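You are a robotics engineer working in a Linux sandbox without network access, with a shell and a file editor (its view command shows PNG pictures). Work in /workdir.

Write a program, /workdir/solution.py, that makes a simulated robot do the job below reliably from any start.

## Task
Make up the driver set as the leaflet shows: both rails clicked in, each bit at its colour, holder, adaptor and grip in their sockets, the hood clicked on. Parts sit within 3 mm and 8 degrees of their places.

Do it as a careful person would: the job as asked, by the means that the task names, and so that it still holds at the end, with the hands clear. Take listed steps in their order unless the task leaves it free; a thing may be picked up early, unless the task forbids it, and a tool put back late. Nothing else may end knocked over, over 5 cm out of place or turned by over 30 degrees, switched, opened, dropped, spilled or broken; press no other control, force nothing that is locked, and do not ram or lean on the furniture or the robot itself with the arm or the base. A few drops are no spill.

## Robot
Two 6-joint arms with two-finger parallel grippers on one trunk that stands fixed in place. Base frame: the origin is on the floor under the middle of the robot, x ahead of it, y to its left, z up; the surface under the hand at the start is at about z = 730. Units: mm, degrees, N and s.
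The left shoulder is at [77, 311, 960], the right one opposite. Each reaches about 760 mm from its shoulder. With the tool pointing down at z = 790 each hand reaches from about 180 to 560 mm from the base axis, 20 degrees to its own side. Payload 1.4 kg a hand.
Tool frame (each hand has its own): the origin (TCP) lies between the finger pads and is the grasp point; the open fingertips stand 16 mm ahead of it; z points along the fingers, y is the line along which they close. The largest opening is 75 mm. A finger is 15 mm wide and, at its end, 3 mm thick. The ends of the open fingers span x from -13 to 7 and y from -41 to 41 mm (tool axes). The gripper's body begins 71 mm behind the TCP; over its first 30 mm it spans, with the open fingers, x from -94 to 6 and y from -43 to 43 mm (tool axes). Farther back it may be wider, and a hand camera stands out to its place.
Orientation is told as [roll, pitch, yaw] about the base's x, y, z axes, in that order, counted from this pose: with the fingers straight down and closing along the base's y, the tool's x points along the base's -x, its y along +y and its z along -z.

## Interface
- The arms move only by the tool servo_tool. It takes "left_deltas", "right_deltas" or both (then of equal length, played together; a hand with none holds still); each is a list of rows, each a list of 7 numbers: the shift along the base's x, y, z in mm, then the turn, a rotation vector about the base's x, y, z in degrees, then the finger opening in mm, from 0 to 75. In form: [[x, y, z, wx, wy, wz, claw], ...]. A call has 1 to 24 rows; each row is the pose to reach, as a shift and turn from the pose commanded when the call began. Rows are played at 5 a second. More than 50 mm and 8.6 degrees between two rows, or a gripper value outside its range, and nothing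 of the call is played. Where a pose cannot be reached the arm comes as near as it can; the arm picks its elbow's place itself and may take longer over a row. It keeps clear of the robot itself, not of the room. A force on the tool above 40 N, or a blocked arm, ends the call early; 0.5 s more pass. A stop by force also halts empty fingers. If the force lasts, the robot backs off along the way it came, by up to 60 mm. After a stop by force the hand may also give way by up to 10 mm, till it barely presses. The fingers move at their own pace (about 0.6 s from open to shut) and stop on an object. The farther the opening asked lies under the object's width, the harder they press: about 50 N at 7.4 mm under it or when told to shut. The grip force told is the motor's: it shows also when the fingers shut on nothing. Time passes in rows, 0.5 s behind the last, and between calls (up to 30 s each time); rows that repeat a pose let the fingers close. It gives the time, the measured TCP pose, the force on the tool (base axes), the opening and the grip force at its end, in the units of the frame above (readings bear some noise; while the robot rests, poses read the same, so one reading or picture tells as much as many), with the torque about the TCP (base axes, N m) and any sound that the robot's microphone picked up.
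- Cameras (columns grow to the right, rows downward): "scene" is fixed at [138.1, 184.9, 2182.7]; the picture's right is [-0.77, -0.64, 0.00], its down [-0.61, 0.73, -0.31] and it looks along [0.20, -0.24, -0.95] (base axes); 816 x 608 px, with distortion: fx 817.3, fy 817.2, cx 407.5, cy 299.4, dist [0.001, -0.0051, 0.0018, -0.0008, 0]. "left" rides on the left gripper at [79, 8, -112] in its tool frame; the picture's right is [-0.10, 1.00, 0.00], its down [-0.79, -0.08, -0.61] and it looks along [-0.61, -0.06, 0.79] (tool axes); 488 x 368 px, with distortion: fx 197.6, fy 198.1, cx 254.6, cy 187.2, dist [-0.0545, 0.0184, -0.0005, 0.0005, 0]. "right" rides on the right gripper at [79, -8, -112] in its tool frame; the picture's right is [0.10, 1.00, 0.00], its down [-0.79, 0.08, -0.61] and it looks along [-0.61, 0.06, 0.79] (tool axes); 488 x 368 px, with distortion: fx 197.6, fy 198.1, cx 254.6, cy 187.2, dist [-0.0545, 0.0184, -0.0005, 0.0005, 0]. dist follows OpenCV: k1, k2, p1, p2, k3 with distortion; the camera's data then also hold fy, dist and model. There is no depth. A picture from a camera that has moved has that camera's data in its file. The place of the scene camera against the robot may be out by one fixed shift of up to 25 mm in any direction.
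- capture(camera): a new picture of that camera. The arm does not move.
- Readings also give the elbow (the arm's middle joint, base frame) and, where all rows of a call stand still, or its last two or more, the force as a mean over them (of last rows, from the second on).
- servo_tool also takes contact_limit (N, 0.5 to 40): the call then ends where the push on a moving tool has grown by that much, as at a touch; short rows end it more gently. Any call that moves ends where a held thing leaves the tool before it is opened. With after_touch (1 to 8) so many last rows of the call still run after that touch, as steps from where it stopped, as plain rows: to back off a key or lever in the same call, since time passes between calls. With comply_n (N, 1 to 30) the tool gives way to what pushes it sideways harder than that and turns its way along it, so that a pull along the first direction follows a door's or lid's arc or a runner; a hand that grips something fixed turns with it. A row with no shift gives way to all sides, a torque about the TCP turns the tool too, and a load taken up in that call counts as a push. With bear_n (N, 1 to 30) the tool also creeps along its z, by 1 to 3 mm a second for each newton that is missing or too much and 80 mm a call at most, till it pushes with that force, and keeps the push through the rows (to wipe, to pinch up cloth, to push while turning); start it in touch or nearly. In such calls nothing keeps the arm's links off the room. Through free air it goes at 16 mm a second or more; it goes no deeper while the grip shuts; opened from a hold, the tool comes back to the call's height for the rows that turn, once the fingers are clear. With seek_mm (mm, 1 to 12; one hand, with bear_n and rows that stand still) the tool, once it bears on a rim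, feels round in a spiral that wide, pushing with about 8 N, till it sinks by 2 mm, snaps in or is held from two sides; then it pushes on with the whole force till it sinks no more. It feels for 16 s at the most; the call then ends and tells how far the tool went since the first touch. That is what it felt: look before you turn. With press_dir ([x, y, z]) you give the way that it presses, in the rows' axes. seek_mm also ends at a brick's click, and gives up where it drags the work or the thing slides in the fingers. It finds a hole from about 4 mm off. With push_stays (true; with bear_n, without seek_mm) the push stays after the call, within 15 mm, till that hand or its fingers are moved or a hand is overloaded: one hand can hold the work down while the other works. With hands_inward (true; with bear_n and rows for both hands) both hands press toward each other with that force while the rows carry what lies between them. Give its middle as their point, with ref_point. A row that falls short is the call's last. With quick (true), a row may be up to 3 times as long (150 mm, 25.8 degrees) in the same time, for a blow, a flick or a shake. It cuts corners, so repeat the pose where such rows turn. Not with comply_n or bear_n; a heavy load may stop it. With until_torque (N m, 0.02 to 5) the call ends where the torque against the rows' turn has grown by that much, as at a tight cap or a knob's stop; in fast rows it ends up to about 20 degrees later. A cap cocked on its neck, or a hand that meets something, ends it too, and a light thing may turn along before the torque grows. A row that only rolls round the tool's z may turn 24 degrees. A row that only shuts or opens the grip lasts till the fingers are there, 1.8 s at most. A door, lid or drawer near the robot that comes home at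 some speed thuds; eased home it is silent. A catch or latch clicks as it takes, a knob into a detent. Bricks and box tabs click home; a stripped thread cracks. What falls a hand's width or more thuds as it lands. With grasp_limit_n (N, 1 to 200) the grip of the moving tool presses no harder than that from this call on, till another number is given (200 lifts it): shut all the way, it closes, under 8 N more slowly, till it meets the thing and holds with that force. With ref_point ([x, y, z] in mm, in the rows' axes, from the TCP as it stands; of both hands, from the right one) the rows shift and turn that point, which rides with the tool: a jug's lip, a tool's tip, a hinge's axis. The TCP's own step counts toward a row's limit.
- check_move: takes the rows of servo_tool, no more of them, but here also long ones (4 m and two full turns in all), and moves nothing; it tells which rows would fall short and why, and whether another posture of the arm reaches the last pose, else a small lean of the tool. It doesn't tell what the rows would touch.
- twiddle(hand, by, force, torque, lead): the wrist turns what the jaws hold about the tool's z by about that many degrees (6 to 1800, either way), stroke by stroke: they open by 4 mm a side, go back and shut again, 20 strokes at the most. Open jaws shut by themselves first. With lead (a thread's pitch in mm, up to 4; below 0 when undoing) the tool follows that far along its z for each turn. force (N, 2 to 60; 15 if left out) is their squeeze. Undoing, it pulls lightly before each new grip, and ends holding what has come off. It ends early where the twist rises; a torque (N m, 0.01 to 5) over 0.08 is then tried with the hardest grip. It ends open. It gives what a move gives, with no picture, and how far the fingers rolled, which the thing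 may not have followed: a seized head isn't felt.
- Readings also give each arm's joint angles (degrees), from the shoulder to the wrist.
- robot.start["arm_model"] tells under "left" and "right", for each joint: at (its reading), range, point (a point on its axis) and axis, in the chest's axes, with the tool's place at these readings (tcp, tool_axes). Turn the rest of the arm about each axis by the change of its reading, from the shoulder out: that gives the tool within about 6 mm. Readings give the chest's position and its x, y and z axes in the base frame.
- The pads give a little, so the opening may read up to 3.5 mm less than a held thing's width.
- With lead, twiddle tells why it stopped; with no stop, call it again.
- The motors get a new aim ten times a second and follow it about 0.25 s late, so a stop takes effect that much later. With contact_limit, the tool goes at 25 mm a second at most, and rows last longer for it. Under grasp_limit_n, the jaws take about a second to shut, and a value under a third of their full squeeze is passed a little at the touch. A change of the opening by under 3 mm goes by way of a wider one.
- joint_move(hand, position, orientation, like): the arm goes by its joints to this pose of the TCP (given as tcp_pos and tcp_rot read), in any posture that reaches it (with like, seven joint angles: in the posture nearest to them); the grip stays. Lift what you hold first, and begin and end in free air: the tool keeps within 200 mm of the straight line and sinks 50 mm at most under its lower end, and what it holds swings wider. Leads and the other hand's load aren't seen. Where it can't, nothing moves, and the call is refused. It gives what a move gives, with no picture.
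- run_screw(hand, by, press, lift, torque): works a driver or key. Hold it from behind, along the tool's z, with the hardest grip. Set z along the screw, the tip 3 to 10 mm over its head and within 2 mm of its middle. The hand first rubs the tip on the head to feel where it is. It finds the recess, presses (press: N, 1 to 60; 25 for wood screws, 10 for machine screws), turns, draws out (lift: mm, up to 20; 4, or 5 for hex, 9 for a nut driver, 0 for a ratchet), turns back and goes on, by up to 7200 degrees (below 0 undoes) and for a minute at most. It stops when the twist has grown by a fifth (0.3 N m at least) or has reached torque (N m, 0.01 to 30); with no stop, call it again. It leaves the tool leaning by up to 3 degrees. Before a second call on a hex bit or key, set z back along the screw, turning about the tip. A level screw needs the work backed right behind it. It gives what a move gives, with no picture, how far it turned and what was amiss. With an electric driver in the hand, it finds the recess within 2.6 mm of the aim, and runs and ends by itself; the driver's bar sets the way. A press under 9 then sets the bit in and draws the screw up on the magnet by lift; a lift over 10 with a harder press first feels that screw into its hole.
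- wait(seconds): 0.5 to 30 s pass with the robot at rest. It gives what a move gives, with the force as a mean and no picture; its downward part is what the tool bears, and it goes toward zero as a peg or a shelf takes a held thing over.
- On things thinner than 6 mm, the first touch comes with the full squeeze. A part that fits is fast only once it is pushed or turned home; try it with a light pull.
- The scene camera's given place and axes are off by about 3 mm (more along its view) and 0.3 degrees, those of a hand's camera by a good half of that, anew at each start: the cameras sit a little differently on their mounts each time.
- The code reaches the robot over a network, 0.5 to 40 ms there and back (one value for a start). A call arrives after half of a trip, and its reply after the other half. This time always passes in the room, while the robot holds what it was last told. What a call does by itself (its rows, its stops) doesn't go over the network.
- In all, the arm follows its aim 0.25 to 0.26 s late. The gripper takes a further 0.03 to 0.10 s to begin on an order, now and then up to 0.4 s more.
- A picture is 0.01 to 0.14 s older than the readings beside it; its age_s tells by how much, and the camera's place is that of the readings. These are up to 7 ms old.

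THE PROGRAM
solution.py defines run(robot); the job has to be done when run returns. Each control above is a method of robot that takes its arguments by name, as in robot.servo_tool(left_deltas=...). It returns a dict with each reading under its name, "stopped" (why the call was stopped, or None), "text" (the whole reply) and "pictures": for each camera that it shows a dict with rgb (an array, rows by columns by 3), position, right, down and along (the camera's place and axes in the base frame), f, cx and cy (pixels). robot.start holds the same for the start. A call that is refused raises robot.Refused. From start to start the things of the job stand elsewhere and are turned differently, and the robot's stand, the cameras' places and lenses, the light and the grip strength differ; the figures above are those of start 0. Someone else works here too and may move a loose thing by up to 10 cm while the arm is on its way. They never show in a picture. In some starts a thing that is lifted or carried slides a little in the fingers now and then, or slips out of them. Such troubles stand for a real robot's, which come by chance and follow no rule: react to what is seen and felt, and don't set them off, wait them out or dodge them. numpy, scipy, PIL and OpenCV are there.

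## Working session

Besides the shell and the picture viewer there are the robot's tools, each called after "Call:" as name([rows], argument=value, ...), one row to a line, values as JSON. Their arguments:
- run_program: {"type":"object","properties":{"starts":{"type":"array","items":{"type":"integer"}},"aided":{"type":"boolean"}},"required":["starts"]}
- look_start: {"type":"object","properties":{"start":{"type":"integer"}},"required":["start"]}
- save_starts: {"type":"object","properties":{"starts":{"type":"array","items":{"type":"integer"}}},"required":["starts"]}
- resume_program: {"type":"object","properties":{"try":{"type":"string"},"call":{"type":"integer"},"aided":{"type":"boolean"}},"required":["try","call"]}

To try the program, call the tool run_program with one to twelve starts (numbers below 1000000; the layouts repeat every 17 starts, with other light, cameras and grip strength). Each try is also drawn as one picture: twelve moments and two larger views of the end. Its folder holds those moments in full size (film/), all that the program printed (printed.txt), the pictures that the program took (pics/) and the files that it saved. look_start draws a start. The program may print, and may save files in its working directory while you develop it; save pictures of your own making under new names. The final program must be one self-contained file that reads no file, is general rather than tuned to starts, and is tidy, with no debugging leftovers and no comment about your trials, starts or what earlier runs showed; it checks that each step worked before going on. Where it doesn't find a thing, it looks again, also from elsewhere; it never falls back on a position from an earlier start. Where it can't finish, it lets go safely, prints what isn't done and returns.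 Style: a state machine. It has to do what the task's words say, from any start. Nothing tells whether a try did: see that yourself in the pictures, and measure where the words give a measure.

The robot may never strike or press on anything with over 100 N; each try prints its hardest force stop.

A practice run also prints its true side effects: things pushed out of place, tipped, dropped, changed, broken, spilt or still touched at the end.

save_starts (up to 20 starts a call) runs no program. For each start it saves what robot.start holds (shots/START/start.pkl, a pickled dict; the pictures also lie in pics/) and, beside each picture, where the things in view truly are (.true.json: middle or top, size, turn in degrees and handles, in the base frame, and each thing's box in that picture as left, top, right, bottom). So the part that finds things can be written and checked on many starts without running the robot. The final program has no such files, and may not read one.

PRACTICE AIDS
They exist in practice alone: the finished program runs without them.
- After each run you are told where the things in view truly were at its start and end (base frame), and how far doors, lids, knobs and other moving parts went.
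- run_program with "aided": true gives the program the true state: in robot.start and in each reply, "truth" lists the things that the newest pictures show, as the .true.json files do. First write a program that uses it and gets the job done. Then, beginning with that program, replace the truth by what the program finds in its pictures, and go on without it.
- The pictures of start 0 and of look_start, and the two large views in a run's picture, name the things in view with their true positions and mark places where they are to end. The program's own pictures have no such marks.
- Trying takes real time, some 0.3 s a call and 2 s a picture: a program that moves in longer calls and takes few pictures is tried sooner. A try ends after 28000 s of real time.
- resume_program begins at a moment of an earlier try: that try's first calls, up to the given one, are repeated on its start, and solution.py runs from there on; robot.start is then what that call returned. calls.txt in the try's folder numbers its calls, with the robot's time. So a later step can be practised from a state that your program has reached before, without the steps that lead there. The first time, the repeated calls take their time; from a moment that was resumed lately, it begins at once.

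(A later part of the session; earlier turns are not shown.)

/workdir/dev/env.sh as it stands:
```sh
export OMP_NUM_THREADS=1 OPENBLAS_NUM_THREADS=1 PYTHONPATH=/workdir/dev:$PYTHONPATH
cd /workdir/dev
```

```bash
cd /workdir; cat src/90_job.py | head -420
```

```text
# ---------------------------------------------------------------------------------------------
# The job, as a state machine: each state is a method that returns the next state.
# ---------------------------------------------------------------------------------------------

State = enum.Enum("State", "LOCATE CHOOSE SURVEY FIND EXAMINE APPROACH DRAW_IN GRASP CARRY LINE_UP SLIP_IN "
                           "CLICK_IN BACK_OFF SET_DOWN LET_GO RECOVER INSPECT FINISH DONE")

SURVEY = [(10, 230), (140, 80), (140, -100), (-20, -140), (110, -290), (-60, -320)]     # points on the board
TOUR = [(x, y) for x in (-140, 30, 200) for y in range(-420, 421, 140)]
OUTSKIRTS = [(200, 0), (30, -380)]                                          # what the survey shows worst
GRASP_WEIGHTS = np.diag([0.7, 0.7, 0.7, 0.25, 0.25, 0.15])                  # how much each kind of error matters
HOVER = 3.0                                                                 # over a rim, while lining up
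PROBES = [(0.3, 0), (1.6, 0), (-1.1, 0), (0.3, 0), (0.3, 1.2), (0.3, -1.2), (3, 0), (-2.6, 0)]     # along the pads, across
MOST_TRIES, MOST_STATES = 16, 900
GRACE = 20                                  # states for putting a part down and getting clear, when giving up
PRESENT, SEATED = 0.9, 2.8                  # how plainly a part has to show in its seat, and how near to it


class Job:
    def __init__(self, robot):
        self.robot, self.bench = robot, Bench()
        self.hands = Hands(robot, self.bench)
        self.parts, self.hood = self.bench.parts, self.bench.parts[-1]
        self.part = self.arm = self.grasp_row = self.stroke = self.way = None
        self.final = self.inspected = self.in_seat = False
        self.probe = self.states = 0
        self.sights = collections.deque()   # what is still to be looked at: point, height, roll

    def run(self):
        state, grace = State.LOCATE, GRACE
        while state is not State.DONE and grace > 0:
            self.states += 1
            grace -= self.giving_up
            log(state.name, self.part and self.part.name, self.arm and self.arm.side)  #D
            try:
                state = getattr(self, state.name.lower())()
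            except (Setback, self.robot.Refused) as trouble:
                log("SETBACK", trouble)  #D
                state = State.RECOVER
            if halt(): break  #D
        undone = [part.name for part in self.parts if not part.seated]
        print("Not in place: " + ", ".join(undone) if undone else "The set is made up.")

    @property
    def giving_up(self):
        return self.states > MOST_STATES or any(part.tries > MOST_TRIES and not part.seated for part in self.parts)

    def planner(self):
        return Planner(self.bench, self.hands.arms, self.part)

    def locate(self):
        """Finds the board from afar, by whichever camera shows it."""
        for camera in ("scene", "left", "right") * 2:
            if self.bench.locate(View(self.robot.capture(camera=camera)["pictures"][camera])):
                self.sights.extend((self.bench.on_board(x, y), 105, 0) for x, y in SURVEY)
                return State.CHOOSE
        return State.DONE

    def choose(self):
        """Takes up the next part in the leaflet's order, once it is known where everything is."""
        self.parts[:] = [part for part in self.parts if part.seated or part.tries <= MOST_TRIES - 2 or not VAR.get('drops') or log("SKIP", part.name)]  #D
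        waiting = [part for part in self.parts if not part.seated]
        if not waiting or self.giving_up:
            return State.FINISH
        if self.sights:
            return State.SURVEY
        lost = [part for part in waiting if not part.found and not part.searches]
        self.part = self.bench.sought = (lost + waiting)[0]
        if not self.part.found:
            return State.FIND
        if isinstance(self.part, Rail) and self.part.unread:
            return State.EXAMINE
        return State.INSPECT if self.part is self.hood and not self.inspected else State.APPROACH

    def survey(self):
        """Looks at the next stretch of the bench from near by."""
        self.hands.look_at(*self.sights.popleft())
        if self.part is not None and self.part.found:
            self.sights.clear()
            self.part.searches = 0
        return State.CHOOSE

    def find(self):
        """Plans a search for the part: where it was last, around there, and then all over the table."""
        part, bench = self.part, self.bench
        last = part.lost_at if part.frame is None else part.centre
        if last is None:
            points = [bench.on_board(x, y) for x, y in OUTSKIRTS[::1 if isinstance(part, Rail) else -1] + SURVEY]
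        else:
            points = [np.r_[last[:2], bench.top] + turn(EZ * 90 * k) @ (55, 55, 0) * (k > 0) for k in range(5)]
        points += sorted((bench.on_board(x, y) for x, y in TOUR), key=lambda point: length(point - points[0]))
        height, roll = ((100, 15), (95, -65), (125, -20), (95, 65))[part.finds % 4]
        self.sights.extend((point, height, roll) for point in points)
        part.tries += 1 + 4 * (part.searches > 0)
        part.searches, part.finds = part.searches + 1, part.finds + 1
        return State.SURVEY

    def examine(self):
        """Looks at a rail whose holes have not shown from several sides, to tell which way up it lies."""
        rail = self.part
        for roll in (0, 65, -65):
            if rail.found and rail.unread:
                self.hands.look_at(rail.centre, 90, roll)
        return State.APPROACH if rail.found else State.CHOOSE

    def approach(self):
        """Brings a hand over the part and makes sure that it is still there and can be taken as planned."""
        part = self.part
        part.tries += 1
        planner = self.planner()
        self.stroke = planner.stroke()
        if self.stroke is not None:
            return State.DRAW_IN
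        choice = planner.pick()
        if choice is None:
            part.found = False
            return State.CHOOSE
        self.arm, self.grasp_row = choice
        tool, width, _, self.final, _ = self.grasp_row
        planned = part.frame
        log("  pick", self.arm.side, describe(part.frame @ tool), self.final, self.arm.solve(part.frame @ tool)[1])  #D
        self.hands.travel(self.arm, opened(planned @ tool, PICK_GAP), width + 2 * PICK_GAP)
        self.bench.look(self.arm)
        if not part.found or length(step_between(planned, part.frame)) > 14:
            return State.CHOOSE
        lifted = shifted(part.frame, EZ)[None]
        free = np.isfinite(self.planner().costs(self.arm, lifted, Grasps([self.grasp_row]), PICK_GAP)).all()
        return State.GRASP if free else State.CHOOSE

    def draw_in(self):
        """Draws a part that lies far off nearer, with the shut fingers hooked behind it."""
        self.arm, tool, shift = self.stroke
        arm, part, planned = self.arm, self.part, self.part.frame
        log("  stroke", arm.side, describe(part.frame @ tool), shift, arm.solve(part.frame @ tool)[1])  #D

        def goal():
            return shifted(part.frame @ tool, (HOOK + 4) * EZ)

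        self.hands.travel(arm, goal(), 0)
        self.bench.look(arm)
        if part.found and length(step_between(planned, part.frame)) < 14:
            part.strokes += 1
            self.hands.descend(arm, goal())
            self.hands.align(arm, goal, np.zeros(3), GRASP_WEIGHTS, 0.7, 2)
            end = shifted(part.frame @ tool, shift - EZ * length(shift) / 12)      # a hand that draws back rises
            arm.move([part.frame @ tool, end], CREEPING)
            log("  drawn", step_between(end, arm.true))  #D
            part.rivals = [(frame, False, 0) for frame in (shifted(part.frame, shift), part.frame)]
            part.frame = part.rivals[0][0]
            self.hands.rise(arm)
            self.bench.look(arm)
        return State.CHOOSE

    def grasp(self):
        """Shuts the jaws on the part and lifts it."""
        arm, part, (tool, width, *_) = self.arm, self.part, self.grasp_row
        part.misses.append((arm.side, tool))

        def goal(back=0.0):
            ready = opened(part.frame @ tool, PICK_GAP)
            return shifted(ready, back * upward(ready))

        points = hand_at(goal()[None], [arm.claw])[0]
        on_floor = (points[:, 2] - self.bench.ground.under(points)).min() < 1.5
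        stand_off = RUN_IN * abs(goal()[2, 1]) * on_floor       # sloping jaws come to the floor short of the part
        self.hands.descend(arm, goal(stand_off))
        if self.hands.align(arm, lambda: goal(stand_off), np.zeros(3), GRASP_WEIGHTS, 0.5, 3) > 3:
            raise Setback("the hand did not get to the part")
        closing = step_between(goal(), part.frame @ tool)
        if on_floor:
            self.hands.feel_floor(arm, goal()[:3, 3] - 0.6 * closing[:3] * (1, 1, 0))
        if length(closing) > 2:
            arm.press(arm.true[:3, 3], closing, FLOOR_PUSH * on_floor, width)
        arm.set_claw(0)
        if on_floor:
            off, along = arm.true[:3, 3] - (part.frame @ tool)[:3, 3], unit(np.cross(arm.true[:3, 1], EZ))
            part.frame = shifted(part.frame, off - along * (along @ off))
        self.check_kind()
        held = inverse(arm.true) @ part.frame
        by_edges = arm.opening > part.width + 0.6
        part.frame = part.anchor = shifted(held, -EY * carry(held, part.middle)) if by_edges else part.squared(held)
        part.set_held(True)
        part.askew, arm.load, self.probe = False, part, 0
        log("  shut", arm.opening, part.frame[:3, 3])  #D
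        self.check_load()
        self.hands.rise(arm)
        self.check_load()
        self.bench.look(arm)
        log("  lifted", arm.opening)  #D
        part.misses.pop()
        return State.CARRY

    def check_kind(self):
        """Tells from the width between the jaws whether they have the part, and which way round."""
        arm, part = self.arm, self.part
        if isinstance(part, Rail):
            if arm.opening > part.width:
                raise Setback("the jaws hold the rail by its edges")
            part.turn_right(lambda frame: abs(part.breadth(inverse(arm.true) @ frame) - arm.opening - 1) < 1)
        elif part.lead_in and arm.opening > part.width - 0.95 and not part.refuted_at(part.centre):
            part.refuted.append(part.centre)
            for peg in self.bench.lying():
                peg.found = peg.seated or not peg.lead_in or (peg.keyed and peg is not part)
            raise Setback("the jaws have something wider")

    def check_load(self):
        arm, part = self.arm, self.arm.load
        if arm.opening < part.breadth(part.frame) - 6:
            part.lost_at, part.frame, arm.load = arm.true[:3, 3], None, None
            part.found = part.keyed = False
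            part.set_held(False)
            raise Setback("the jaws are empty")

    def carry(self):
        """Takes the part over its seat, or over a place where it can be taken anew."""
        arm, part = self.arm, self.part
        self.way = self.planner().delivery(arm, self.final and not self.giving_up)
        if self.way is None:
            raise Setback("there is no room for the part")
        planned = part.frame
        log("  way", self.way.cost, "seat" if self.way.rest is None else carry(inverse(self.bench.board.frame), self.way.rest[:3, 3]), describe(self.way.release @ inverse(planned)), arm.solve(self.way.release @ inverse(planned))[1])  #D
        self.hands.travel(arm, self.way.release @ inverse(planned))
        self.check_load()
        placed = self.bench.look(arm)
        if length(step_between(planned, part.frame)) > 3.5:
            return State.CARRY
        if self.way.rest is not None:
            return State.SET_DOWN
        if not placed:
            raise Setback("the picture does not show the case")
        self.hands.descend(arm, self.over_rim(HOVER + 1))
        return State.LINE_UP

    def seat(self):
        """Where the held part is aimed: at its seat, or a little beside it once it has missed."""
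        along, across = PROBES[self.probe]
        heading = turn(EZ * azimuth(self.arm.true[:, 1]))
        return shifted(self.bench.nearest_seat(self.part, self.way.release), heading @ (across, along, 0))

    def to_go(self):
        """The step from where the held part is to its seat."""
        return step_between(self.arm.true @ self.part.frame, self.seat())

    def slant(self):
        """The way up from the seat along the arc on which the shoulder lowers the part, for each mm of height."""
        swing = self.arm.swing(self.seat()[:3, 3])
        return swing / swing[2]

    def over_rim(self, height=HOVER):
        return shifted(self.seat(), EZ * self.part.entry + self.slant() * height) @ inverse(self.part.frame)

    def line_up(self):
        """Brings the part's foot just over the rim of its place and dips it in."""
        arm, part = self.arm, self.part
        weights = np.diag(part.weights)
        weights[:2, 2] = -part.weights[:2] * self.slant()[:2]
        if self.hands.align(arm, self.over_rim, part.frame[:3, 3], weights, 0.22, 3) > 2.5:
            raise Setback("the part did not get over its place")
        arm.heard = ""
        arm.dip(self.seat()[:3, 3], -self.to_go()[2] - part.entry + 2.5)
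        log("  dip ->", -self.to_go())  #D
        return State.SLIP_IN if isinstance(part, Peg) else State.CLICK_IN

    def push(self, down, force, twist=0.0):
        """Pushes the held part down its seat's axis and tells how high over the seat it is then."""
        arm, part, step = self.arm, self.part, self.to_go().clip(-0.8, 0.8)
        step[2], step[5] = -down, step[5] if isinstance(part, Block) else twist
        arm.press((arm.true @ part.frame)[:3, 3], step, force)
        self.check_load()
        self.bench.look(arm, survey=False)
        log("  push", down, force, twist, "->", -self.to_go(), arm.force, arm.heard)  #D
        return -self.to_go()[2]

    def slip_in(self):
        """Lets a round part into its hole; a six-sided foot that sticks at the start is twisted till it drops."""
        part = self.part
        height = self.push(5, 2)
        twists = self.planner().twists(self.arm) if part.lead_in else []
        mouth = part.entry + (0.7 if self.probe else -1)         # at first it has to be plainly in the hole
        while mouth > height > part.entry / 2:
            before, height = height, self.push(min(height, 6), 3)
            while height > max(before - 2.5, part.entry / 2):
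                if not twists:
                    return State.BACK_OFF
                height = self.push(2, 3, twists.pop(0))
        if height > part.entry / 2:
            return State.BACK_OFF
        for force in (3, 6):
            if height > 1.5:
                height = self.push(height + 0.5, force)
        self.in_seat = True
        return State.LET_GO

    def click_in(self):
        """Presses a rail or the hood ever harder till it clicks, rocking it if it doesn't."""
        arm, part = self.arm, self.part
        height = self.push(-self.to_go()[2] + 0.5, 2)
        if height > 3.5 and "snap" not in arm.heard:
            height = self.push(2, 3)
        for force, along in ((6, 0), (10, 0), (15, 0), (21, 0), (27, 0), (20, 0.15), (20, -0.15), (30, 0)):
            if "snap" in arm.heard or height > 3.5:
                break
            arm.press(carry(arm.true @ part.frame, (along * part.size[0], 0, 0)), np.zeros(6), force)
            log("  press", force, along, arm.force, arm.heard)  #D
        self.in_seat = "snap" in arm.heard
        return State.LET_GO if self.in_seat else State.BACK_OFF

    def back_off(self):
        """Lifts a part that did not go in, to try a little beside. When all of that fails it is taken anew."""
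        arm = self.arm
        arm.relax()
        arm.move([shifted(arm.true, EZ * max(self.to_go()[2] + self.part.entry + HOVER + 1, 3))], CREEPING)
        self.check_load()
        self.probe = (self.probe + 1) % len(PROBES)
        if not self.probe:
            self.final = False
            raise Setback("the part does not go in")
        return State.LINE_UP if self.probe % 3 else State.CARRY

    def set_down(self):
        """Stands the part on open ground, from where it is taken anew."""
        arm, part = self.arm, self.part

        def goal():
            return shifted(self.way.release, 1.5 * EZ) @ inverse(part.frame)

        self.hands.descend(arm, goal())
        self.hands.align(arm, goal, part.frame[:3, 3], np.diag([0.2, 0.2, 0.3, 0.6, 0.6, 0.1]), 0.4, 2)
        low = carry(arm.true @ part.frame, part.shape.cloud)[:, 2].min() - self.bench.ground.under(self.way.rest[:3, 3])
        arm.press(arm.true[:3, 3], (0, 0, -low - 0.5, 0, 0, 0), 1)
        return State.LET_GO

    def let_go(self):
        """Opens the jaws, draws the hand back and looks whether the part has stayed."""
        arm, part = self.arm, self.part
        arm.relax()
        frame, claw = arm.true @ part.frame, part.breadth(part.frame) + 2 * LEAVE_GAP
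        part.seated = part.found = self.in_seat
        part.frame = frame if part.seated else pose(np.r_[frame[:2, 3], self.way.rest[2, 3]], self.way.rest[:3, :3])
        part.set_held(False)
        part.misses, part.rivals, arm.load, self.in_seat = [], [(part.frame, False, 0)], None, False
        if isinstance(part, Rail):
            part.clues = [(part.frame[:3, 2], 0.5)]
        arm.set_claw(claw)
        if abs(arm.true[2, 1]) > 0.7:       # the lower finger slides out level from under a part that tips
            arm.move([shifted(arm.true, 14 * unit(upward(arm.true) * (1, 1, 0)))], CREEPING)
        self.hands.rise(arm)
        if self.bench.look(arm) and part.seated and isinstance(part, Peg):
            for told in self.bench.check_seats(arm, [part]).values():
                if told[0] < PRESENT or length(told[1:]) > SEATED:
                    return State.INSPECT
        return State.CHOOSE

    def recover(self):
        """Gets the hands back into free air after a setback, and finds out whether the part is still held."""
        if self.part is not None and not self.sights:
            self.part.tries += 1
        for arm in self.hands.arms:
            if arm.adrift:
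                arm.reset_aim(shifted(arm.true, 3 * EZ))
            if arm.load is not None:
                arm.set_claw(0)
                self.check_load()
            elif not arm.parked and self.part is not None:
                arm.set_claw(max(arm.claw, self.part.width + 2 * LEAVE_GAP))
            self.hands.rise(arm)
        if self.arm is None or self.arm.load is None:
            return State.INSPECT if isinstance(self.part, Peg) and self.part.frame is None else State.CHOOSE
        self.final = self.final and self.part.tries % 4 != 0
        self.bench.look(self.arm)
        return State.CARRY

    def inspect(self):
        """Looks the set over from three places. What is missing or stands proud has to be done again; a part that
        has slipped may have fallen into its seat."""
        pegs = [part for part in self.parts if isinstance(part, Peg)]
        verdicts = collections.defaultdict(list)
        for y in (60, 0, -60):
            arm = self.hands.look_at(self.bench.on_board(0, y), 95)
            expected = [peg for peg in pegs if peg.seated or (peg is self.part and not peg.found)]
            for part, told in self.bench.check_seats(arm, expected).items() if arm else []:
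                verdicts[part].append(told)
        for part, told in verdicts.items():
            shows, *off = np.median(told, axis=0)
            if shows > PRESENT:
                part.frame, part.found = shifted(self.bench.seat_of(part), off), True
            elif part.seated:
                part.found = False
            part.seated = shows > PRESENT and length(off) < SEATED
        self.inspected = all(part.seated for part in pegs)
        return State.CHOOSE

    def finish(self):
        """Leaves both hands empty and clear of the bench."""
        for arm in self.hands.arms:
            self.hands.park(arm)
        return State.DONE


def run(robot):
    robot = wrap(robot)  #D
    Job(robot).run()
    finish()  #D
def describe(T): return "l%d t%d" % (np.degrees(np.arctan2(-T[2, 0], -T[2, 2])), np.degrees(np.arcsin(T[2, 1])))  #D
```

```bash
cd /workdir; cat src/70_plan.py src/80_hands.py
```

```text
# ---------------------------------------------------------------------------------------------
# Planning: which hand takes a part how, and where it is put down if it has to be taken anew.
# ---------------------------------------------------------------------------------------------

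PICK_GAP, LEAVE_GAP = 6.5, 3.5              # how far each finger stands off a part
DETOUR, DEAD_END = 6.0, 200.0               # the cost of putting a part down, and of not getting on from there
DRAWING, HOOK = 5.0, 6.0                    # the cost of drawing a part nearer, and how deep fingers hook behind it
NEAREST_FLOOR = 290.0                       # nothing is put down nearer to the robot than this

Way = collections.namedtuple("Way", "cost arm grasp release rest")     # rest is None if it ends in the seat


class Planner:
    """Plans for one part among the things as they stand now."""

    def __init__(self, bench, arms, part):
        self.bench, self.arms, self.part = bench, arms, part
        self.relief = bench.relief(without=part)

    def costs(self, arm, frames, grasps, gap):
        """How awkward it is to hold the part at each frame (rows) by each grasp (columns)."""
        tools = frames[:, None] @ grasps.tools
        out = np.full(tools.shape[:2], np.inf)
        rows, columns = np.nonzero(tools[..., 2, 2] < -0.35)
        tools = tools[rows, columns]
        room = arm.solve(tools)[1] if len(tools) else np.zeros(0)
        rows, columns, tools, room = (values[room > 0] for values in (rows, columns, tools, room))
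        lean = np.degrees(np.arctan2(-tools[:, 2, 0], -tools[:, 2, 2]))
        cost = 5 * (1 - room / 42).clip(0) ** 2 + 8 * (1 - room / 13).clip(0) ** 2 + ((lean - 18) / 28) ** 2
        for some in np.array_split(np.arange(len(tools)), len(tools) // 3000 + 1):
            points = hand_at(opened(tools[some], gap), np.minimum(grasps.widths[columns[some]] + 2 * gap, WIDE_OPEN))
            free = ~self.relief.touches(points, HAND_GRADES).any(1)
            some, near = some[free], self.relief.touches(points[free], HAND_GRADES + 1).sum(1)
            out[rows[some], columns[some]] = cost[some] + 0.5 * np.sqrt(near)
        return out

    def seat_costs(self, arm, grasps):
        """The seats (rows) by each grasp. A foot whose turn is not known needs room to be twisted."""
        seats = self.bench.seat_of(self.part) @ self.part.seats()
        out = np.full((len(seats), len(grasps.rows)), np.inf)
        if grasps.final.any():
            out[:, grasps.final] = self.costs(arm, seats, grasps.only(grasps.final), LEAVE_GAP)
        if self.part.lead_in and not self.part.keyed:
            out = 0.6 * out + 0.4 * np.maximum(np.roll(out, 1, 0), np.roll(out, -1, 0))
        return out

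    def floors(self, rest):
        """Level poses on open ground at which the part has room to rest like this."""
        outline = carry(rest, self.part.shape.cloud)[:, :2]
        low, high = outline.min(0) - 8, outline.max(0) + 8
        spots = lattice(range(-170, 171, 34), range(-340, 341, 40), [0])
        spots[spots[:, 0] < BOARD_X[0], 2] = -BOARD_THICK
        frames = self.bench.board.frame @ level_poses(spots, range(0, 360, 30))
        patch = lattice(*(np.linspace(a, b, int((b - a) / 5) + 2) for a, b in zip(low, high)), [0])
        rise = self.relief.under(carry_each(frames, patch)) - frames[:, 2:3, 3]
        frames = frames[(np.abs(rise) < 1).all(1) & (frames[:, 0, 3] > NEAREST_FLOOR)]
        central = self.bench.on_board(0, 0) * (0.8, 0.5, 1)
        return frames[np.argsort(np.linalg.norm(frames[:, :3, 3] - central, axis=1), kind="stable")[:420]]

    def detours(self, firsts, stages, regrasps):
        """Poses to let the part go at, how it rests then, and for each arm's grasps the cost of all that follows."""
        floors = [self.floors(rest) for rest, _ in stages]
        rests, releases = (np.concatenate([floor @ stage[k] for floor, stage in zip(floors, stages)]) for k in (0, 1))
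        releases = shifted(releases, EZ)
        extra = DETOUR + 4 * np.abs(rests - releases)[:, :3, :3].max((1, 2))
        plain = self.part.grasps.only(self.part.grasps.plain)
        takes = {arm: self.costs(arm, rests, plain, PICK_GAP) + plain.costs for arm in self.arms}
        puts = {arm: self.costs(arm, releases, plain, LEAVE_GAP) for arm in self.arms if regrasps > 1}
        ahead = {arm: self.seat_costs(arm, plain).min(0) for arm in self.arms}
        for _ in range(regrasps):
            left = extra + np.min([(takes[arm] + ahead[arm]).min(1, initial=DEAD_END) for arm in self.arms], axis=0)
            ahead = {arm: np.minimum(ahead[arm], (puts[arm] + left[:, None]).min(0)) for arm in puts}
        return releases, rests, {arm: self.costs(arm, releases, grasps, LEAVE_GAP) + left[:, None]
                                 for arm, grasps in firsts.items()}

    def best_way(self, firsts, spent, stages):
        """The cheapest way into the seat that begins with one of these grasps."""
        best, level = None, [stage for stage in stages if stage[0][2, 2] > 0.9] or stages
        for regrasps, good_enough in ((0, DETOUR + 5), (1, 2 * DETOUR + 14), (3, 0)):
            if regrasps:
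                releases, rests, tables = self.detours(firsts, level if regrasps == 1 else stages, regrasps)
            else:
                releases = self.bench.seat_of(self.part) @ self.part.seats()
                rests, tables = [None] * len(releases), {arm: self.seat_costs(arm, firsts[arm]) for arm in firsts}
            for arm, table in tables.items():
                total = table + spent[arm]
                if total.min(initial=np.inf) < (best.cost if best else np.inf):
                    row, column = np.unravel_index(total.argmin(), total.shape)
                    best = Way(total.min(), arm, column, releases[row], rests[row])
            if best and best.cost < good_enough:
                break
        return best

    def pick(self):
        """The arm and the grasp with which to take the part from where it rests, if there are any."""
        grasps, choices, firsts, spent = self.part.grasps, {}, {}, {}
        for arm in self.arms:
            cost = self.costs(arm, self.part.frame[None], grasps, PICK_GAP)[0] + grasps.costs + arm.parked * 0.7
            for side, tool in self.part.misses:
                cost += 3 * (side == arm.side) * (np.abs(grasps.tools - tool)[:, :3, :3].max((1, 2)) < 0.25)
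            chosen = np.isfinite(cost) & (np.argsort(np.argsort(cost)) < 200)
            if chosen.any():
                choices[arm], spent[arm] = grasps.only(chosen).rows, cost[chosen]
                firsts[arm] = Grasps(self.part.held_by(row[0], row[3]) for row in choices[arm])
        way = self.best_way(firsts, spent, self.part.stages()) if firsts else None
        self.way = way  #D
        return way and (way.arm, choices[way.arm][way.grasp])

    def pick_costs(self, frames):
        """How awkward it is at best to take the part from each of these poses."""
        grasps = self.part.grasps
        return np.min([(self.costs(arm, frames, grasps, PICK_GAP) + grasps.costs).min(1) for arm in self.arms], axis=0)

    def stroke(self):
        """How shut fingers, hooked behind a lying part, draw it to where it is far easier to take:
        the arm, its pose on the part and the shift."""
        part, best = self.part, None
        hold, along = part.lie()
        if part.askew or abs(along[2]) > 0.5:
            return None
        bar = self.pick_costs(part.frame[None])[0] + 2 * len(part.misses) - DRAWING * (1 + part.strokes)
        skin, across = carry(part.frame, part.shape.skin), unit(np.cross(along, EZ))
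        away = across * np.sign(across[0])
        edge = np.r_[hold[:2], skin[:, 2].max()] + away * ((skin - hold) @ away).max()

        def is_free(shift):
            under = self.relief.under(np.vstack([part.centre, skin]) + np.linspace(0, shift, 40)[:, None])
            return np.abs(np.r_[under[:, 0], under.max()] - skin[:, 2].min()).max() < 2

        shifts = np.array(list(filter(is_free, -np.outer((10, 16, 25, 45, 70, 95, 120), away))) if bar > 2 else [])
        if not len(shifts):
            return None
        paths = shifted(np.tile(part.frame, (5, len(shifts), 1, 1)), np.linspace(0 * shifts, shifts, 5))
        ahead = self.pick_costs(paths[-1]) + np.linalg.norm(shifts, axis=1) / 70
        for arm, lean, roll in itertools.product(self.arms, range(46, 63, 4), (90, -90)):
            axes, tip = tool_axes(azimuth(away), lean, roll), edge + away * (HOOK * np.tan(np.radians(lean)) + 3)
            tool = pose(tip - HOOK * EZ - axes @ (0, -np.sign(axes[2, 1]) * TIP_THICK, TIP), axes)
            touch = Grasps([(inverse(part.frame) @ tool, 0.0, 0.0, False, False)])
            on_the_way = self.costs(arm, np.concatenate(paths), touch, 0.0).reshape(5, -1).max(0)
            total = ahead + 0.3 * on_the_way + (lean / 45) ** 2
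            if total.min() < bar:
                bar, best = total.min(), (arm, touch.tools[0], shifts[total.argmin()])
        return best

    def delivery(self, arm, final):
        """Where to take the part that this arm holds. If all else fails, it is laid down as it hangs."""
        part, hanging = self.part, pose(axes=(arm.true @ self.part.frame)[:3, :3])
        firsts = {arm: Grasps([(inverse(part.frame), part.breadth(part.frame), 0.0, final, False)])}
        hand = hand_at(hanging @ firsts[arm].tools, [arm.opening + 2 * LEAVE_GAP])[0] - 4 * EZ
        hanging[2, 3] = -np.vstack([hand, carry(hanging, part.shape.cloud)])[:, 2].min()
        return (self.best_way(firsts, {arm: 0.0}, part.stages())
                or self.best_way(firsts, {arm: 0.0}, [(hanging, hanging)]))

    def twists(self, arm):
        """Steps by which the held part can be twisted in its hole: first the way with more room, then back."""
        frame, angles = arm.true @ self.part.frame, np.arange(8, 57, 8)
        grasp = Grasps([(inverse(self.part.frame), self.part.width, 0.0, True, False)])
        rooms = []
        for sense in (1, -1):
            frames = frame @ level_poses([(0, 0, 0)], sense * angles)
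            rooms.append((int(np.cumprod(np.isfinite(self.costs(arm, frames, grasp, 0.0)[:, 0])).sum()), sense))
        (less, _), (more, sense) = sorted(rooms)
        return [8 * sense] * more + [-8 * sense] * (more + min(less, 7 - more))


# ---------------------------------------------------------------------------------------------
# Moves over the bench. One hand works at a time; the other waits at its own side.
# ---------------------------------------------------------------------------------------------

LEVEL = 80.0                                # over the board: higher than any part stands
FLOOR_PUSH = 4.0                            # keeps a fingertip on the floor
RUN_IN = 18.0                               # the last stretch to a grasp, which runs between the pads


class Hands:
    def __init__(self, robot, bench):
        self.bench = bench
        self.arms = [Arm(robot, "left"), Arm(robot, "right")]

    def lack(self, arm, tools):
        """How much higher the hand would have to be at each pose to pass over everything with its load."""
        points = hand_at(tools, [WIDE_OPEN if arm.load is None else arm.opening])
        if arm.load is not None:
            points = np.concatenate([points, carry_each(tools @ arm.load.frame, arm.load.shape.cloud)], axis=1)
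        ground = self.bench.ground
        floor = np.maximum(ground.grades[(3, *ground.cells(points))], self.bench.top + LEVEL)
        return (floor - points[..., 2]).max(1).clip(0)

    def way_out(self, arm, tool):
        """The poses by which a hand leaves this one for free air, if it isn't there yet."""
        if self.lack(arm, tool[None])[0] < 8:
            return [tool]
        clear = shifted(tool, RUN_IN * (upward(tool) if arm.load is None else EZ))
        return [clear, shifted(clear, EZ * self.lack(arm, clear[None])[0])]

    def rise(self, arm):
        way = self.way_out(arm, arm.true)
        if len(way) > 1:
            arm.move(way, RISING)

    def descend(self, arm, tool):
        clear, over = (self.way_out(arm, tool) * 2)[:2]
        arm.move([shifted(clear, EZ * max(over[2, 3] - clear[2, 3] - 14, 0)), clear, tool], SINKING)

    def travel(self, arm, tool, claw=None):
        """Takes a hand through free air to above this pose."""
        for other in self.arms:
            if other is not arm:
                self.park(other)
        self.cross(arm, self.way_out(arm, tool)[-1], claw)

    def cross(self, arm, goal, claw):
        self.rise(arm)
        first, last = arm.solve(np.array([arm.true, goal]))[0]
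        between = np.linspace(first, last, int(np.abs(last - first).max() / 10) + 3)
        frames = shifted(arm.chain.forward(between), arm.sag.shift)
        lack = self.lack(arm, frames)
        lack = np.maximum(lack[1:-1], 0.6 * np.maximum(lack[2:], lack[:-2]))
        arm.move(list(shifted(frames[1:-1], np.outer(lack, EZ))) + [goal], CROSSING, claw)

    def park(self, arm):
        if not arm.parked:
            heading = np.copysign(30, arm.chain.shoulder[1])
            place = arm.chain.shoulder * (1, 1, 0) + turn(EZ * heading) @ (270, 0, self.bench.top + 210)
            self.cross(arm, pose(place, tool_axes(heading, 0)), None if arm.load else WIDE_OPEN)
            arm.parked = True

    def look_at(self, point, height=105.0, roll=0.0):
        """Looks at a point with the hand that does so best, from as steep as can be. Tells which it was."""
        options = []
        for arm, lean, beyond in itertools.product(self.arms, (12, 22, 32, 42), (25, -15, -60, -110)):
            heading = azimuth(point - arm.chain.shoulder)
            axes = tool_axes(heading, lean, roll)
            tool = pose(point + axes[:, 2] * height / axes[2, 2] + turn(EZ * heading) @ EX * beyond, axes)
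            cost = lean - 0.4 * beyond + 6 * arm.parked + length(point - arm.chain.shoulder) / 15
            options.append((cost + 20 * max(25 - arm.solve(self.way_out(arm, tool)[-1])[1], 0), arm, tool))
        _, arm, tool = min(options, key=lambda option: option[0])
        self.travel(arm, tool, WIDE_OPEN)
        if not arm.calibrated:
            self.bench.calibrate(arm)
        return arm if self.bench.look(arm) else None

    @staticmethod
    def feel_floor(arm, place):
        """Lowers the hand till a fingertip bears on the floor, and slides it along there to this place."""
        for _ in range(5):
            height = arm.true[2, 3]
            arm.press(arm.true[:3, 3], (0, 0, min(place[2] - height - 1, -2.5), 0, 0, 0), FLOOR_PUSH)
            log("  floor", arm.true[2, 3] - height, arm.true[2, 3] - place[2], arm.force)  #D
            if arm.true[2, 3] > height - 1.5:
                break
        slide = (place - arm.true[:3, 3])[:2]
        if length(slide) > 2:
            arm.press(arm.true[:3, 3], np.r_[slide, 0, 0, 0, 0], FLOOR_PUSH)

    def align(self, arm, goal, point, weights, near, looks):
        """Looks and trims till a point of the tool is where the goal has it. Tells how far off it may still be."""
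        for _ in range(looks):
            self.bench.look(arm, survey=False)
            tip, wish = carry(arm.true, point), step_between(arm.true, goal())
            wish[:3] = carry(goal(), point) - tip
            log("  align", wish, length(weights @ wish))  #D
            left = arm.trim(tip, wish, weights, near)
            if length(weights @ wish) < 5 * near:
                break
        return left
```

```bash
cd /workdir; cat src/60_bench.py; cat dev/t76.py; cat dev/show.sh; cat dev/cr.py
```

```text
# ---------------------------------------------------------------------------------------------
# The bench: what is known of the things on the table, kept up to date by looking.
# ---------------------------------------------------------------------------------------------

BOARD_TOP = 740.0
CASE_PLAY = np.array([0.15, 0.15, 0.01, 0.01, 0.01, 0.06])      # how far each may have moved since the last look
SEAT_PLAY = np.array([0.3, 0.3, 0.1, 0.1, 0.1, 0.3])
ASKEW_PLAY = np.array([1.0, 1.0, 1.0, 2.0, 2.0, 2.0])


def held_play(arm, down, across, swing):
    """Weights for the pose of a held part, which can slide between the pads and swing about them."""
    fall = -upward(arm.true) @ arm.true[:3, :3]
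    lever = np.radians(np.cross(EY, arm.load.anchor[:3, 3] - 8 * EZ))
    ways = np.array([np.r_[fall, 0, 0, 0] * down, np.r_[np.cross(EY, fall), 0, 0, 0] * across, np.r_[lever, EY] * swing])
    return np.linalg.inv(ways.T @ ways + np.diag([0.05, 0.25, 0.05, 0.25, 0.05, 0.25]) ** 2)


class Bench:
    def __init__(self):
        self.parts = set_of_parts()
        self.board, self.case = Body(board_shape(), None), Body(case_shape(), None, CASE_PLAY)
        self.leaflet = Body(leaflet_shape(), None, used=False)
        self.view = self.ground = self.sought = None

    def locate(self, view):
        """Finds the board, with the case on it, and the leaflet behind it in a view from afar."""
        outline = Body(Shape(self.board.shape.pieces + self.case.shape.pieces[:9]), pose((500, -50, BOARD_TOP)))
        places = lattice(range(380, 620, 6), range(-260, 200, 6), [BOARD_TOP])
        sweep(view, [outline], outline, level_poses(places, range(-4, 5, 2)), 3.0)
        outline.play = np.array([5, 5, 5, 0.1, 0.1, 1])
        search(view, [outline], outline)
        outline.play = np.array([15, 15, 15, 0.3, 0.3, 1])
        fit([view], [outline], (4.0, 2.0, 1.5))
        log("board", outline.frame[:3, 3], outline.match)  #D
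        if outline.match < 0.3:
            return False
        level = level_poses([(*outline.frame[:2, 3], BOARD_TOP)], [azimuth(outline.frame[:, 0])])[0]
        view.frame = level @ inverse(outline.frame) @ view.frame
        self.board.frame = self.case.frame = level

        both = [Body(outline.shape, level, used=False), Body(self.leaflet.shape, level @ pose((230, 0, -BOARD_THICK)))]
        places = lattice(range(190, 300, 4), range(-150, 150, 4), [-BOARD_THICK])
        sweep(view, both, both[1], level @ level_poses(places, range(-10, 11, 2)), 2.0)
        both[1].play = np.array([5, 5, 0.1, 0.1, 3, 2])
        fit([view], both, (4.0, 2.0, 1.5))
        self.leaflet.frame = both[1].frame
        self.ground = Relief(self.board, [self.board, self.case, self.leaflet])
        log("leaflet", step_between(level, self.leaflet.frame), both[1].match)  #D
        return True

    @property
    def top(self):
        return self.board.frame[2, 3]

    def on_board(self, x, y, z=0.0):
        return carry(self.board.frame, (x, y, z))

    def lying(self):
        """The parts whose places are known and that no hand holds."""
        return [part for part in self.parts if part.found and not part.on_hand]

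    def relief(self, without=None):
        """All that a hand could run into. A part that went missing may still be where it was."""
        parts = [part for part in self.parts if part.frame is not None and not part.on_hand and part is not without]
        return Relief(self.board, [self.board, self.case, self.leaflet] + parts)

    def seat_of(self, part):
        """Where a part's foot belongs. A bit's seat goes with its rail."""
        seat = self.case.frame @ part.seat
        if part.rail is not None and part.rail.seated:
            seat = part.rail.frame @ inverse(self.nearest_seat(part.rail, part.rail.frame)) @ seat
        return seat

    def nearest_seat(self, part, frame):
        """The part's seat, turned so that it is most like this pose."""
        seats = self.seat_of(part) @ part.seats()
        return seats[(seats[:, :3, 0] @ frame[:3, 0]).argmax()]

    def bodies(self, arm):
        """The bodies that this hand's camera can meet, each with its play, and the poses that some are tied to."""
        ties = {}
        for part in self.lying():
            part.used = not part.seated or isinstance(part, Block)
            if not part.seated:
                part.play = ASKEW_PLAY if part.askew else part.resting_play(part.frame, 1.0, 2.0)
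            elif part.used:
                part.play, ties[part] = SEAT_PLAY, self.nearest_seat(part, part.frame)
            else:
                part.play, part.frame = None, self.seat_of(part)
        held = [] if arm.load is None else [arm.load]
        for part in held:
            part.used, part.play, ties[part] = True, held_play(arm, 0.15, 0.08, 0.1), part.anchor
        opening = max([arm.opening] + [part.breadth(part.frame) for part in held])
        fingers = Body(finger_shape(opening), np.eye(4), on_hand=True, used=False)
        return [self.board, self.case, self.leaflet, fingers] + self.lying() + held, ties

    def calibrate(self, arm):
        """Finds out from the fingers, open and half shut, how the camera sits on the hand."""
        frame, play = np.eye(4), np.array([1.8, 1.5, 1.8, 0.2, 0.2, 0.2])
        for claw in (20, WIDE_OPEN):
            arm.set_claw(claw)
            view, fingers = arm.picture(), Body(finger_shape(arm.opening), frame, play, on_hand=True)
            view.play = None
            fit([view], [fingers, self.board.backdrop(), self.case.backdrop(), self.leaflet], (4.0, 2.0, 1.5))
            frame, play = fingers.frame, np.linalg.inv(fingers.spread)
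        arm.mount, arm.calibrated = inverse(frame) @ arm.mount, True
        log("calib", arm.side, step_between(np.eye(4), frame), fingers.match)  #D

    def look(self, arm, survey=True):
        """Takes a picture and learns from it where the hand is and, in a survey, what has changed."""
        view = self.view = arm.picture()
        bodies, ties = self.bodies(arm)
        placed = self.place(view, bodies, ties, (8.0,) * survey + (4.0, 2.0, 1.5))
        shot(arm, view, bodies, placed)  #D
        if placed:
            arm.learn(view)
        elif self.sought in self.lying() and not self.sought.seated:
            self.sought.play = self.sought.resting_play(self.sought.frame, 3.0, 3.0)
            fit([view.fixed()], [body.backdrop() for body in bodies if body is not self.sought] + [self.sought])
        if survey and arm.load is not None and arm.load.lead is not None:
            self.read_ends(view, bodies, arm.load)
        if arm.load is not None and (survey or (isinstance(arm.load, Peg) and not arm.bias.any())):
            self.follow_slide(view, bodies, arm, 0.1 if survey else 0.2)
        if survey and placed:
            self.take_stock(view, arm)
            for part in self.lying():
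                if isinstance(part, Rail) and not part.seated:
                    self.read_faces(view, self.bodies(arm)[0], part)
                elif part is self.sought and part.lead is not None and part.frame[2, 2] < 0.9:
                    self.read_ends(view, self.bodies(arm)[0], part)
        return placed

    def place(self, view, bodies, ties, reaches):
        """Fits the view, searching ever more widely, till the board and the case are seen where they should be."""
        before, play = {item: item.frame for item in [view] + bodies}, view.play
        unsure = np.trace(np.linalg.inv(play)[:3, :3]) > 12
        for attempt, wider in enumerate((1, 1, 2, 2, 3)):
            if attempt or unsure:
                view.play = play / wider ** 2
                search(view, bodies, view, (6.0, 4.0, 2.5, 1.5) if attempt else (4.0, 2.5, 1.5), attempt)
            view.play = play
            fit([view], bodies, reaches, {**before, **ties})
            seen = self.board.seen + self.case.seen
            view.match = (self.board.seen * self.board.match + self.case.seen * self.case.match) / max(seen, 1e-6)
            view.attempt, view.seen = attempt, seen  #D
            if view.match > 0.46 and seen > 8:
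                return True
            for item, frame in before.items():
                item.frame = frame
        return False

    @staticmethod
    def follow_slide(view, bodies, arm, margin):
        """Finds a held part anew if it has slid between the pads: straight down, or a long one also along them
        and swinging. The new pose has to fit better by the margin."""
        part, up = arm.load, upward(arm.true) @ arm.true[:3, :3]
        small, down, any_way = ((2, 2, 2), 0), ((6, 0.1, 0.1), 0), ((8, 0.2 + part.span / 100, 7), 0.05)
        for spreads, more in (down,) if isinstance(part, Peg) else (small, down, any_way):
            trial = Body(part.shape, part.anchor, held_play(arm, *spreads), on_hand=True)
            scene = [body.backdrop() for body in bodies if body is not part] + [trial]
            if spreads[0] < 3:
                fit([view.fixed()], scene, (4.0,), {trial: part.anchor})
            elif part.match < 0.7:
                search(view, scene, trial, (2.5, 1.5))
            fit([view.fixed()], scene, (2.5, 1.5), {trial: part.anchor})
            rise = up @ (carry(trial.frame, part.middle) - carry(part.anchor, part.middle))
            can_be = rise < (2.5 if isinstance(part, Peg) else 6) and carry(trial.frame, part.shape.cloud)[:, 2].min() < TIP - 2
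            if (can_be and trial.match > max(part.match + margin + more, 0.45)
                    and trial.seen * trial.match > part.seen * part.match + 1.5):
                log("slid", part.name, step_between(part.anchor, trial.frame), part.match, trial.match, part.seen, trial.seen)  #D
                part.frame = part.anchor = trial.frame
                part.seen, part.match = trial.seen, trial.match
            if part.match > 0.75:
                break

    def take_stock(self, view, arm):
        """Looks for the parts that are missing, and anew for those that do not fit where they were."""
        near = [part for part in self.lying() if not part.seated and part.seen > 12
                and length(part.centre - view.camera[:3, 3]) < SIGHT - 30]
        doubted = [part for part in near if part.match < 0.3
                   or (isinstance(part, Block) and part.seen > 60 and (part.match < 0.6 or part is self.sought))]
        missing = doubted + [part for part in self.parts if not part.found]
        for part in doubted:
            log("doubt", part.name, part.seen, part.match)  #D
            part.found = False
        if not missing:
            return
        finder = Finder(view.fixed(), self.bodies(arm)[0], self.ground)
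        for part, trial in finder.assign(missing, self.sought):
            moved = np.inf if part.frame is None else length(carry(trial.frame, part.middle) - part.centre)
            if part in doubted and moved > 10 and trial.match < part.match + 0.1:
                continue
            stayed = moved < 5 and trial.frame[2, 2] * part.frame[2, 2] > 0.9
            if stayed and isinstance(part, Peg):
                trial.frame = pose(trial.frame[:3, 3], part.frame[:3, :3])
            elif isinstance(part, Peg) and (moved > 5 or trial.frame[:3, 2] @ part.frame[:3, 2] < 0.9):
                part.lead = 0.0 if trial.frame[2, 2] < 0.9 else None
            if isinstance(part, Block):
                trial.frame = part.like_before(trial.frame)
            if moved > 30 and isinstance(part, Rail):
                part.clues = []
            part.keyed = trial.in_hole or (stayed and part.keyed)
            part.frame, part.askew, part.rivals, part.found = trial.frame, trial.askew, trial.rivals, True
            part.match = trial.match
            log("found", part.name, carry(inverse(self.board.frame), part.centre), part.frame[2, :3], trial.colour, trial.match, trial.askew, part.keyed)  #D
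        for part in doubted:
            if not part.found and part.match > 0.3:
                part.found = all(length(other.centre - part.centre) > 30 for other in self.lying()
                                 if other.name == part.name)

    @staticmethod
    def read_ends(view, bodies, peg):
        """Turns a peg that has fallen over end for end once it has fitted the pictures better that way round."""
        trials = [Body(peg.shape, frame, np.array([1, 1, 1, 1, 1, 1.0]), peg.on_hand)
                  for frame in (peg.frame, peg.frame @ peg.reverse)]
        for trial in trials:
            fit([view.fixed()], [body.backdrop() for body in bodies if body is not peg] + [trial], (2.5, 1.5))
        if min(trial.seen for trial in trials) > 12:
            peg.lead += trials[0].match - trials[1].match
        log("ends", peg.name, peg.lead, trials[0].match, trials[1].match, trials[0].seen, trials[1].seen)  #D
        if peg.lead < 0:
            peg.lead, peg.frame, peg.match, peg.rivals = -peg.lead, peg.frame @ peg.reverse, trials[1].match, []
            peg.anchor = peg.frame

    @staticmethod
    def read_faces(view, bodies, rail):
        """Notes which of the rail's faces that are in plain sight have holes, and which have none."""
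        others = [body for body in bodies if body is not rail]
        for frame in rail.doubles(rail.frame) if rail.match > 0.5 else []:
            rows = carry(inverse(view.camera) @ frame, rail.ROW + lattice(range(-8, 9, 2), (-2, 0, 2), [0])[:, None])
            pixels, row = view.pixels(rows), rows[len(rows) // 2]
            facing = -unit(row.mean(0)) @ view.camera[:3, :3].T @ frame[:3, 2]
            if facing > 0.4 and length(row.mean(0)) < SIGHT + 50 and view.inside(pixels).all() and (
                    view.cast(others, view.pixels(row))[1] > row[:, 2] - 3).all():
                steps = np.diff(np.log(view.read(pixels).mean(2) + 10)) * (1, -1, 1, -1, 1, -1)
                contrast = np.abs(np.median(steps, axis=1)).max()
                rail.clues.append((frame[:3, 2], 3 if contrast > 0.35 else -1))
                if rail.votes([frame])[0] < 4: log("face", frame[:3, 2], facing, contrast)  #D
        rail.turn_right()

    def check_seats(self, arm, parts):
        """What the last view tells of each of these parts' seats that it shows: how plainly the part's colours and
        edges are there, and by what step it is off."""
        view, bodies, told = self.view.fixed(), self.bodies(arm)[0], {}
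        gain = colour_gain(view, bodies)
        for part in parts:
            others = [body.backdrop() for body in bodies if body is not part]
            seat = self.seat_of(part)
            trial = Body(part.shape, seat, np.array([1, 1, 3, 2, 2, 2]))
            fit([view], others + [trial], (4.0, 2.0, 1.5))
            if trial.seen > 12:
                off = carry(trial.frame, part.middle) - carry(seat, part.middle)
                told[part] = np.r_[presence(view, others, trial, gain) + trial.match, off]
                log("check", part.name, told[part], trial.seen, trial.match)  #D
        return told
# releases on an edge: path of the lower fingertip, and what came of it
from ds import *
import re
for d in sorted(glob.glob('/workdir/runs/0[23]*')):
    run=d.split('/')[-1]
    if not os.path.exists(d+'/out.txt') or run<'024': continue
    L=open(d+'/out.txt').read().splitlines();C=None
    for i,l in enumerate(L):
        if re.search(r' way .* t-?[56]\d ',l):
            nxt=[x for x in L[i+1:] if x.split()[1] in('LET_GO','CARRY','RECOVER')][0]
            if 'LET_GO' not in nxt: continue
            n=int(nxt.split()[0]);side=nxt.split()[-1];C=C or load(d+'/calls.pkl');P=[]
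            held=[x for x in L[:L.index(nxt)] if 'TRUE-EST' in x][-1:]
            for k in range(n-1,n+4):
                o=C[k][2]
                if side+'_tcp_pos' not in o: continue
                T=tcp(o,side);lo=min([carry(T,(0,s*o[side+'_opening']/2,16)) for s in(1,-1)],key=lambda p:p[2]);P.append(lo);u=unit(upward(T)*(1,1,0))
                if k==n: p0=lo;F0=o[side+'_contact_force'][2]
            tr=[t.get('tilt',0) for k in range(n+4,min(n+8,len(C))) for t in C[k][2].get('truth') or [] if t['name']=='bit rail' and np.linalg.norm(np.array(t['centre'])-p0)<45][:1]
            print(run[1:3],run[9:],n,l.split(' way ')[1].split(']')[1][:9],'F%.0f'%F0,' '.join('(%.1f,%.1f)'%((p-p0)@u,(p-p0)[2]) for p in P),held and held[0].split('tilt')[1],'->',tr)
#!/bin/bash
# show.sh RUN from to : compact log
awk -v a=$2 -v b=$3 '$1>=a && $1<=b' /workdir/runs/$1/out.txt | grep -v -E 'CHOOSE|look . +m (0.[6-9].|1.00) n [0-9]* a 0 +$' | sed -E 's/  +/ /g; s/([ [-])0\.([0-9])/\1.\2/g; s/ a 0//; s/TRUE-EST/TE/' | cut -c1-140
# cr.py RUN '[calls]' partname scale half : raw | overlay crops around a part
from ds import *
run,ks,name,sc,h=sys.argv[1],eval(sys.argv[2]),sys.argv[3],float(sys.argv[4]),int(sys.argv[5])
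ims=[];L=[]
for s,v,B,K,T in looks(run,ks):
    P=[(p,k) for p,k in zip(s['parts'],K) if p[0]==name]
    if P:
        p,k=max(P,key=lambda x:x[0][2]);c=v.pixels(carry(v.placing(k),PARTS[name].middle))
    else:
        f=[f for n,f,t in T if n==name][-1];c=v.project(carry(f,PARTS[name].middle))
    c=np.clip(c,h,np.array(v.valid.shape[::-1])-h-1).astype(int);crop=(c[0]-h,c[1]-h,c[0]+h,c[1]+h)
    ims+=[overlay(v,[Body(BOARD,pose((0,0,-1e4)))],sc,crop),overlay(v,B+K,sc,crop)];L+=[s['n']]*2
mont(ims,int(sys.argv[6]) if len(sys.argv)>6 else 4,1,'/workdir/v/a.png',L)
```

```bash
cd /workdir; . dev/env.sh; python3 t76.py; ls /workdir/runs | tail -15; cat ds.py | head -80
```

```text
28 25 127  l20 t-55 F4 (0.0,0.0) (0.0,0.8) (1.5,-0.4) (13.1,-2.4)  36/34 -> [90]
28 25 148  l27 t-56 F4 (0.0,0.0) (-0.4,0.9) (1.3,-1.1) (16.1,1.0)  34/34 -> [0]
28 31 75  l20 t-55 F5 (0.8,1.5) (0.0,0.0) (-0.4,0.7) (0.6,-0.2) (15.0,0.3)  35/34 -> [0]
28 32 123  l9 t55 [ F2 (0.4,2.3) (0.0,0.0) (-0.4,0.5) (1.2,-1.0) (15.3,-0.7)  34/35 -> [0]
28 65 144  l10 t-55 F4 (0.0,0.0) (0.2,0.2) (1.1,-1.3) (15.1,-1.5)  35/35 -> [0]
30 59 131  l33 t-55 F4 (-0.5,3.6) (0.0,0.0) (-0.3,0.4) (-0.0,0.1) (15.5,-0.9)  33/35 -> [90]
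30 59 164  l20 t55  F4 (-1.5,2.1) (0.0,0.0) (-0.0,0.5) (1.0,-1.2) (14.4,-0.3)  146/35 -> [180]
30 59 191  l19 t62  F4 (0.0,0.0) (-0.0,0.5) (0.5,-0.2) (14.3,-1.7)  119/118 -> [180]
30 59 218  l20 t-62 F4 (-0.1,3.5) (0.0,0.0) (-0.6,0.3) (-0.4,0.1) (13.4,-0.3)  118/119 -> [180]
30 59 243  l20 t62  F5 (0.4,2.2) (0.0,0.0) (-0.7,0.7) (-0.2,-0.4) (13.8,-2.0)  119/119 -> [180]
30 59 270  l21 t-62 F4 (-0.5,3.7) (0.0,0.0) (-1.2,0.9) (-1.8,2.5) (9.7,0.8)  118/119 -> [180]
029_start36
029_start38
029_start41
029_start43
029_start47
030_start51
030_start52
030_start54
030_start55
030_start57
030_start59
030_start61
030_start62
030_start66
030_start67
from lib import *
from rig import load
import hooks;hooks.S['quiet']=True
TN={'rail':'bit rail','holder':'silver bit holder','adaptor':'gold socket adaptor','grip':'stubby grip','hood':'clear hood'}
def tname(n): return TN.get(n,n.replace(' bit',' collar bit'))
PARTS={p.name:p for p in set_of_parts()};BOARD,CASES,LEAF=board_shape(),case_shape(),leaflet_shape()
def tframe(p,t,flip=1):
    tilt=t.get('tilt',0);ax=turn(EZ*t['yaw'])@(turn(EX*tilt*flip) if isinstance(p,Block) else turn(EY*tilt*flip))
    return pose(np.array(t['centre'])-ax@p.middle,ax)
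def looks(run,only=None):
    C=load(f'/workdir/runs/{run}/calls.pkl');s0=int(run.split('start')[1])%17;known={}
    for c in C:
        for t in c[2].get('truth',[]) or []:
            if 'centre' in t: known[(t['name'],*np.round(t['centre']))]=t
    for s in load(f'/workdir/runs/{run}/shots.pkl'):
        if only and s['n'] not in only: continue
        v=View(C[s['n']][2]['pictures'][s['side']],s['frame'],s['mount']);M=s['fixed'][0]@pose(-np.array(CASE[s0]+(740,)))
        B=[Body(BOARD,s['fixed'][0]),Body(CASES,s['fixed'][1]),Body(LEAF,s['fixed'][2],used=False),Body(finger_shape(s['opening']),np.eye(4),on_hand=True,used=False)]
        K=[Body(PARTS[n].shape,f,None,h,u) for n,f,h,u,_,_ in s['parts']]
        T=[(n,M@tframe(p,t),t) for n,p in PARTS.items() for t in known.values() if t['name']==tname(n)]
        yield s,v,B,K,T
RUNS14=[f'014_start{k}' for k in(4,8,15,0,12,7,14,16)]
if __name__=='__main__':
    run,ks,sc=sys.argv[1],eval(sys.argv[2]),float(sys.argv[3]);crop=eval(sys.argv[5]) if len(sys.argv)>5 else None;raw=len(sys.argv)>6
    ims=[];L=[]
    for s,v,B,K,T in looks(run,ks):
        if raw: B=[Body(BOARD,pose((0,0,-1e4)))];K=[]
        ims.append(overlay(v,B+K,sc,crop));L.append(s['n'])
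    mont(ims,int(sys.argv[4]),1,'/workdir/v/a.png',L)
```

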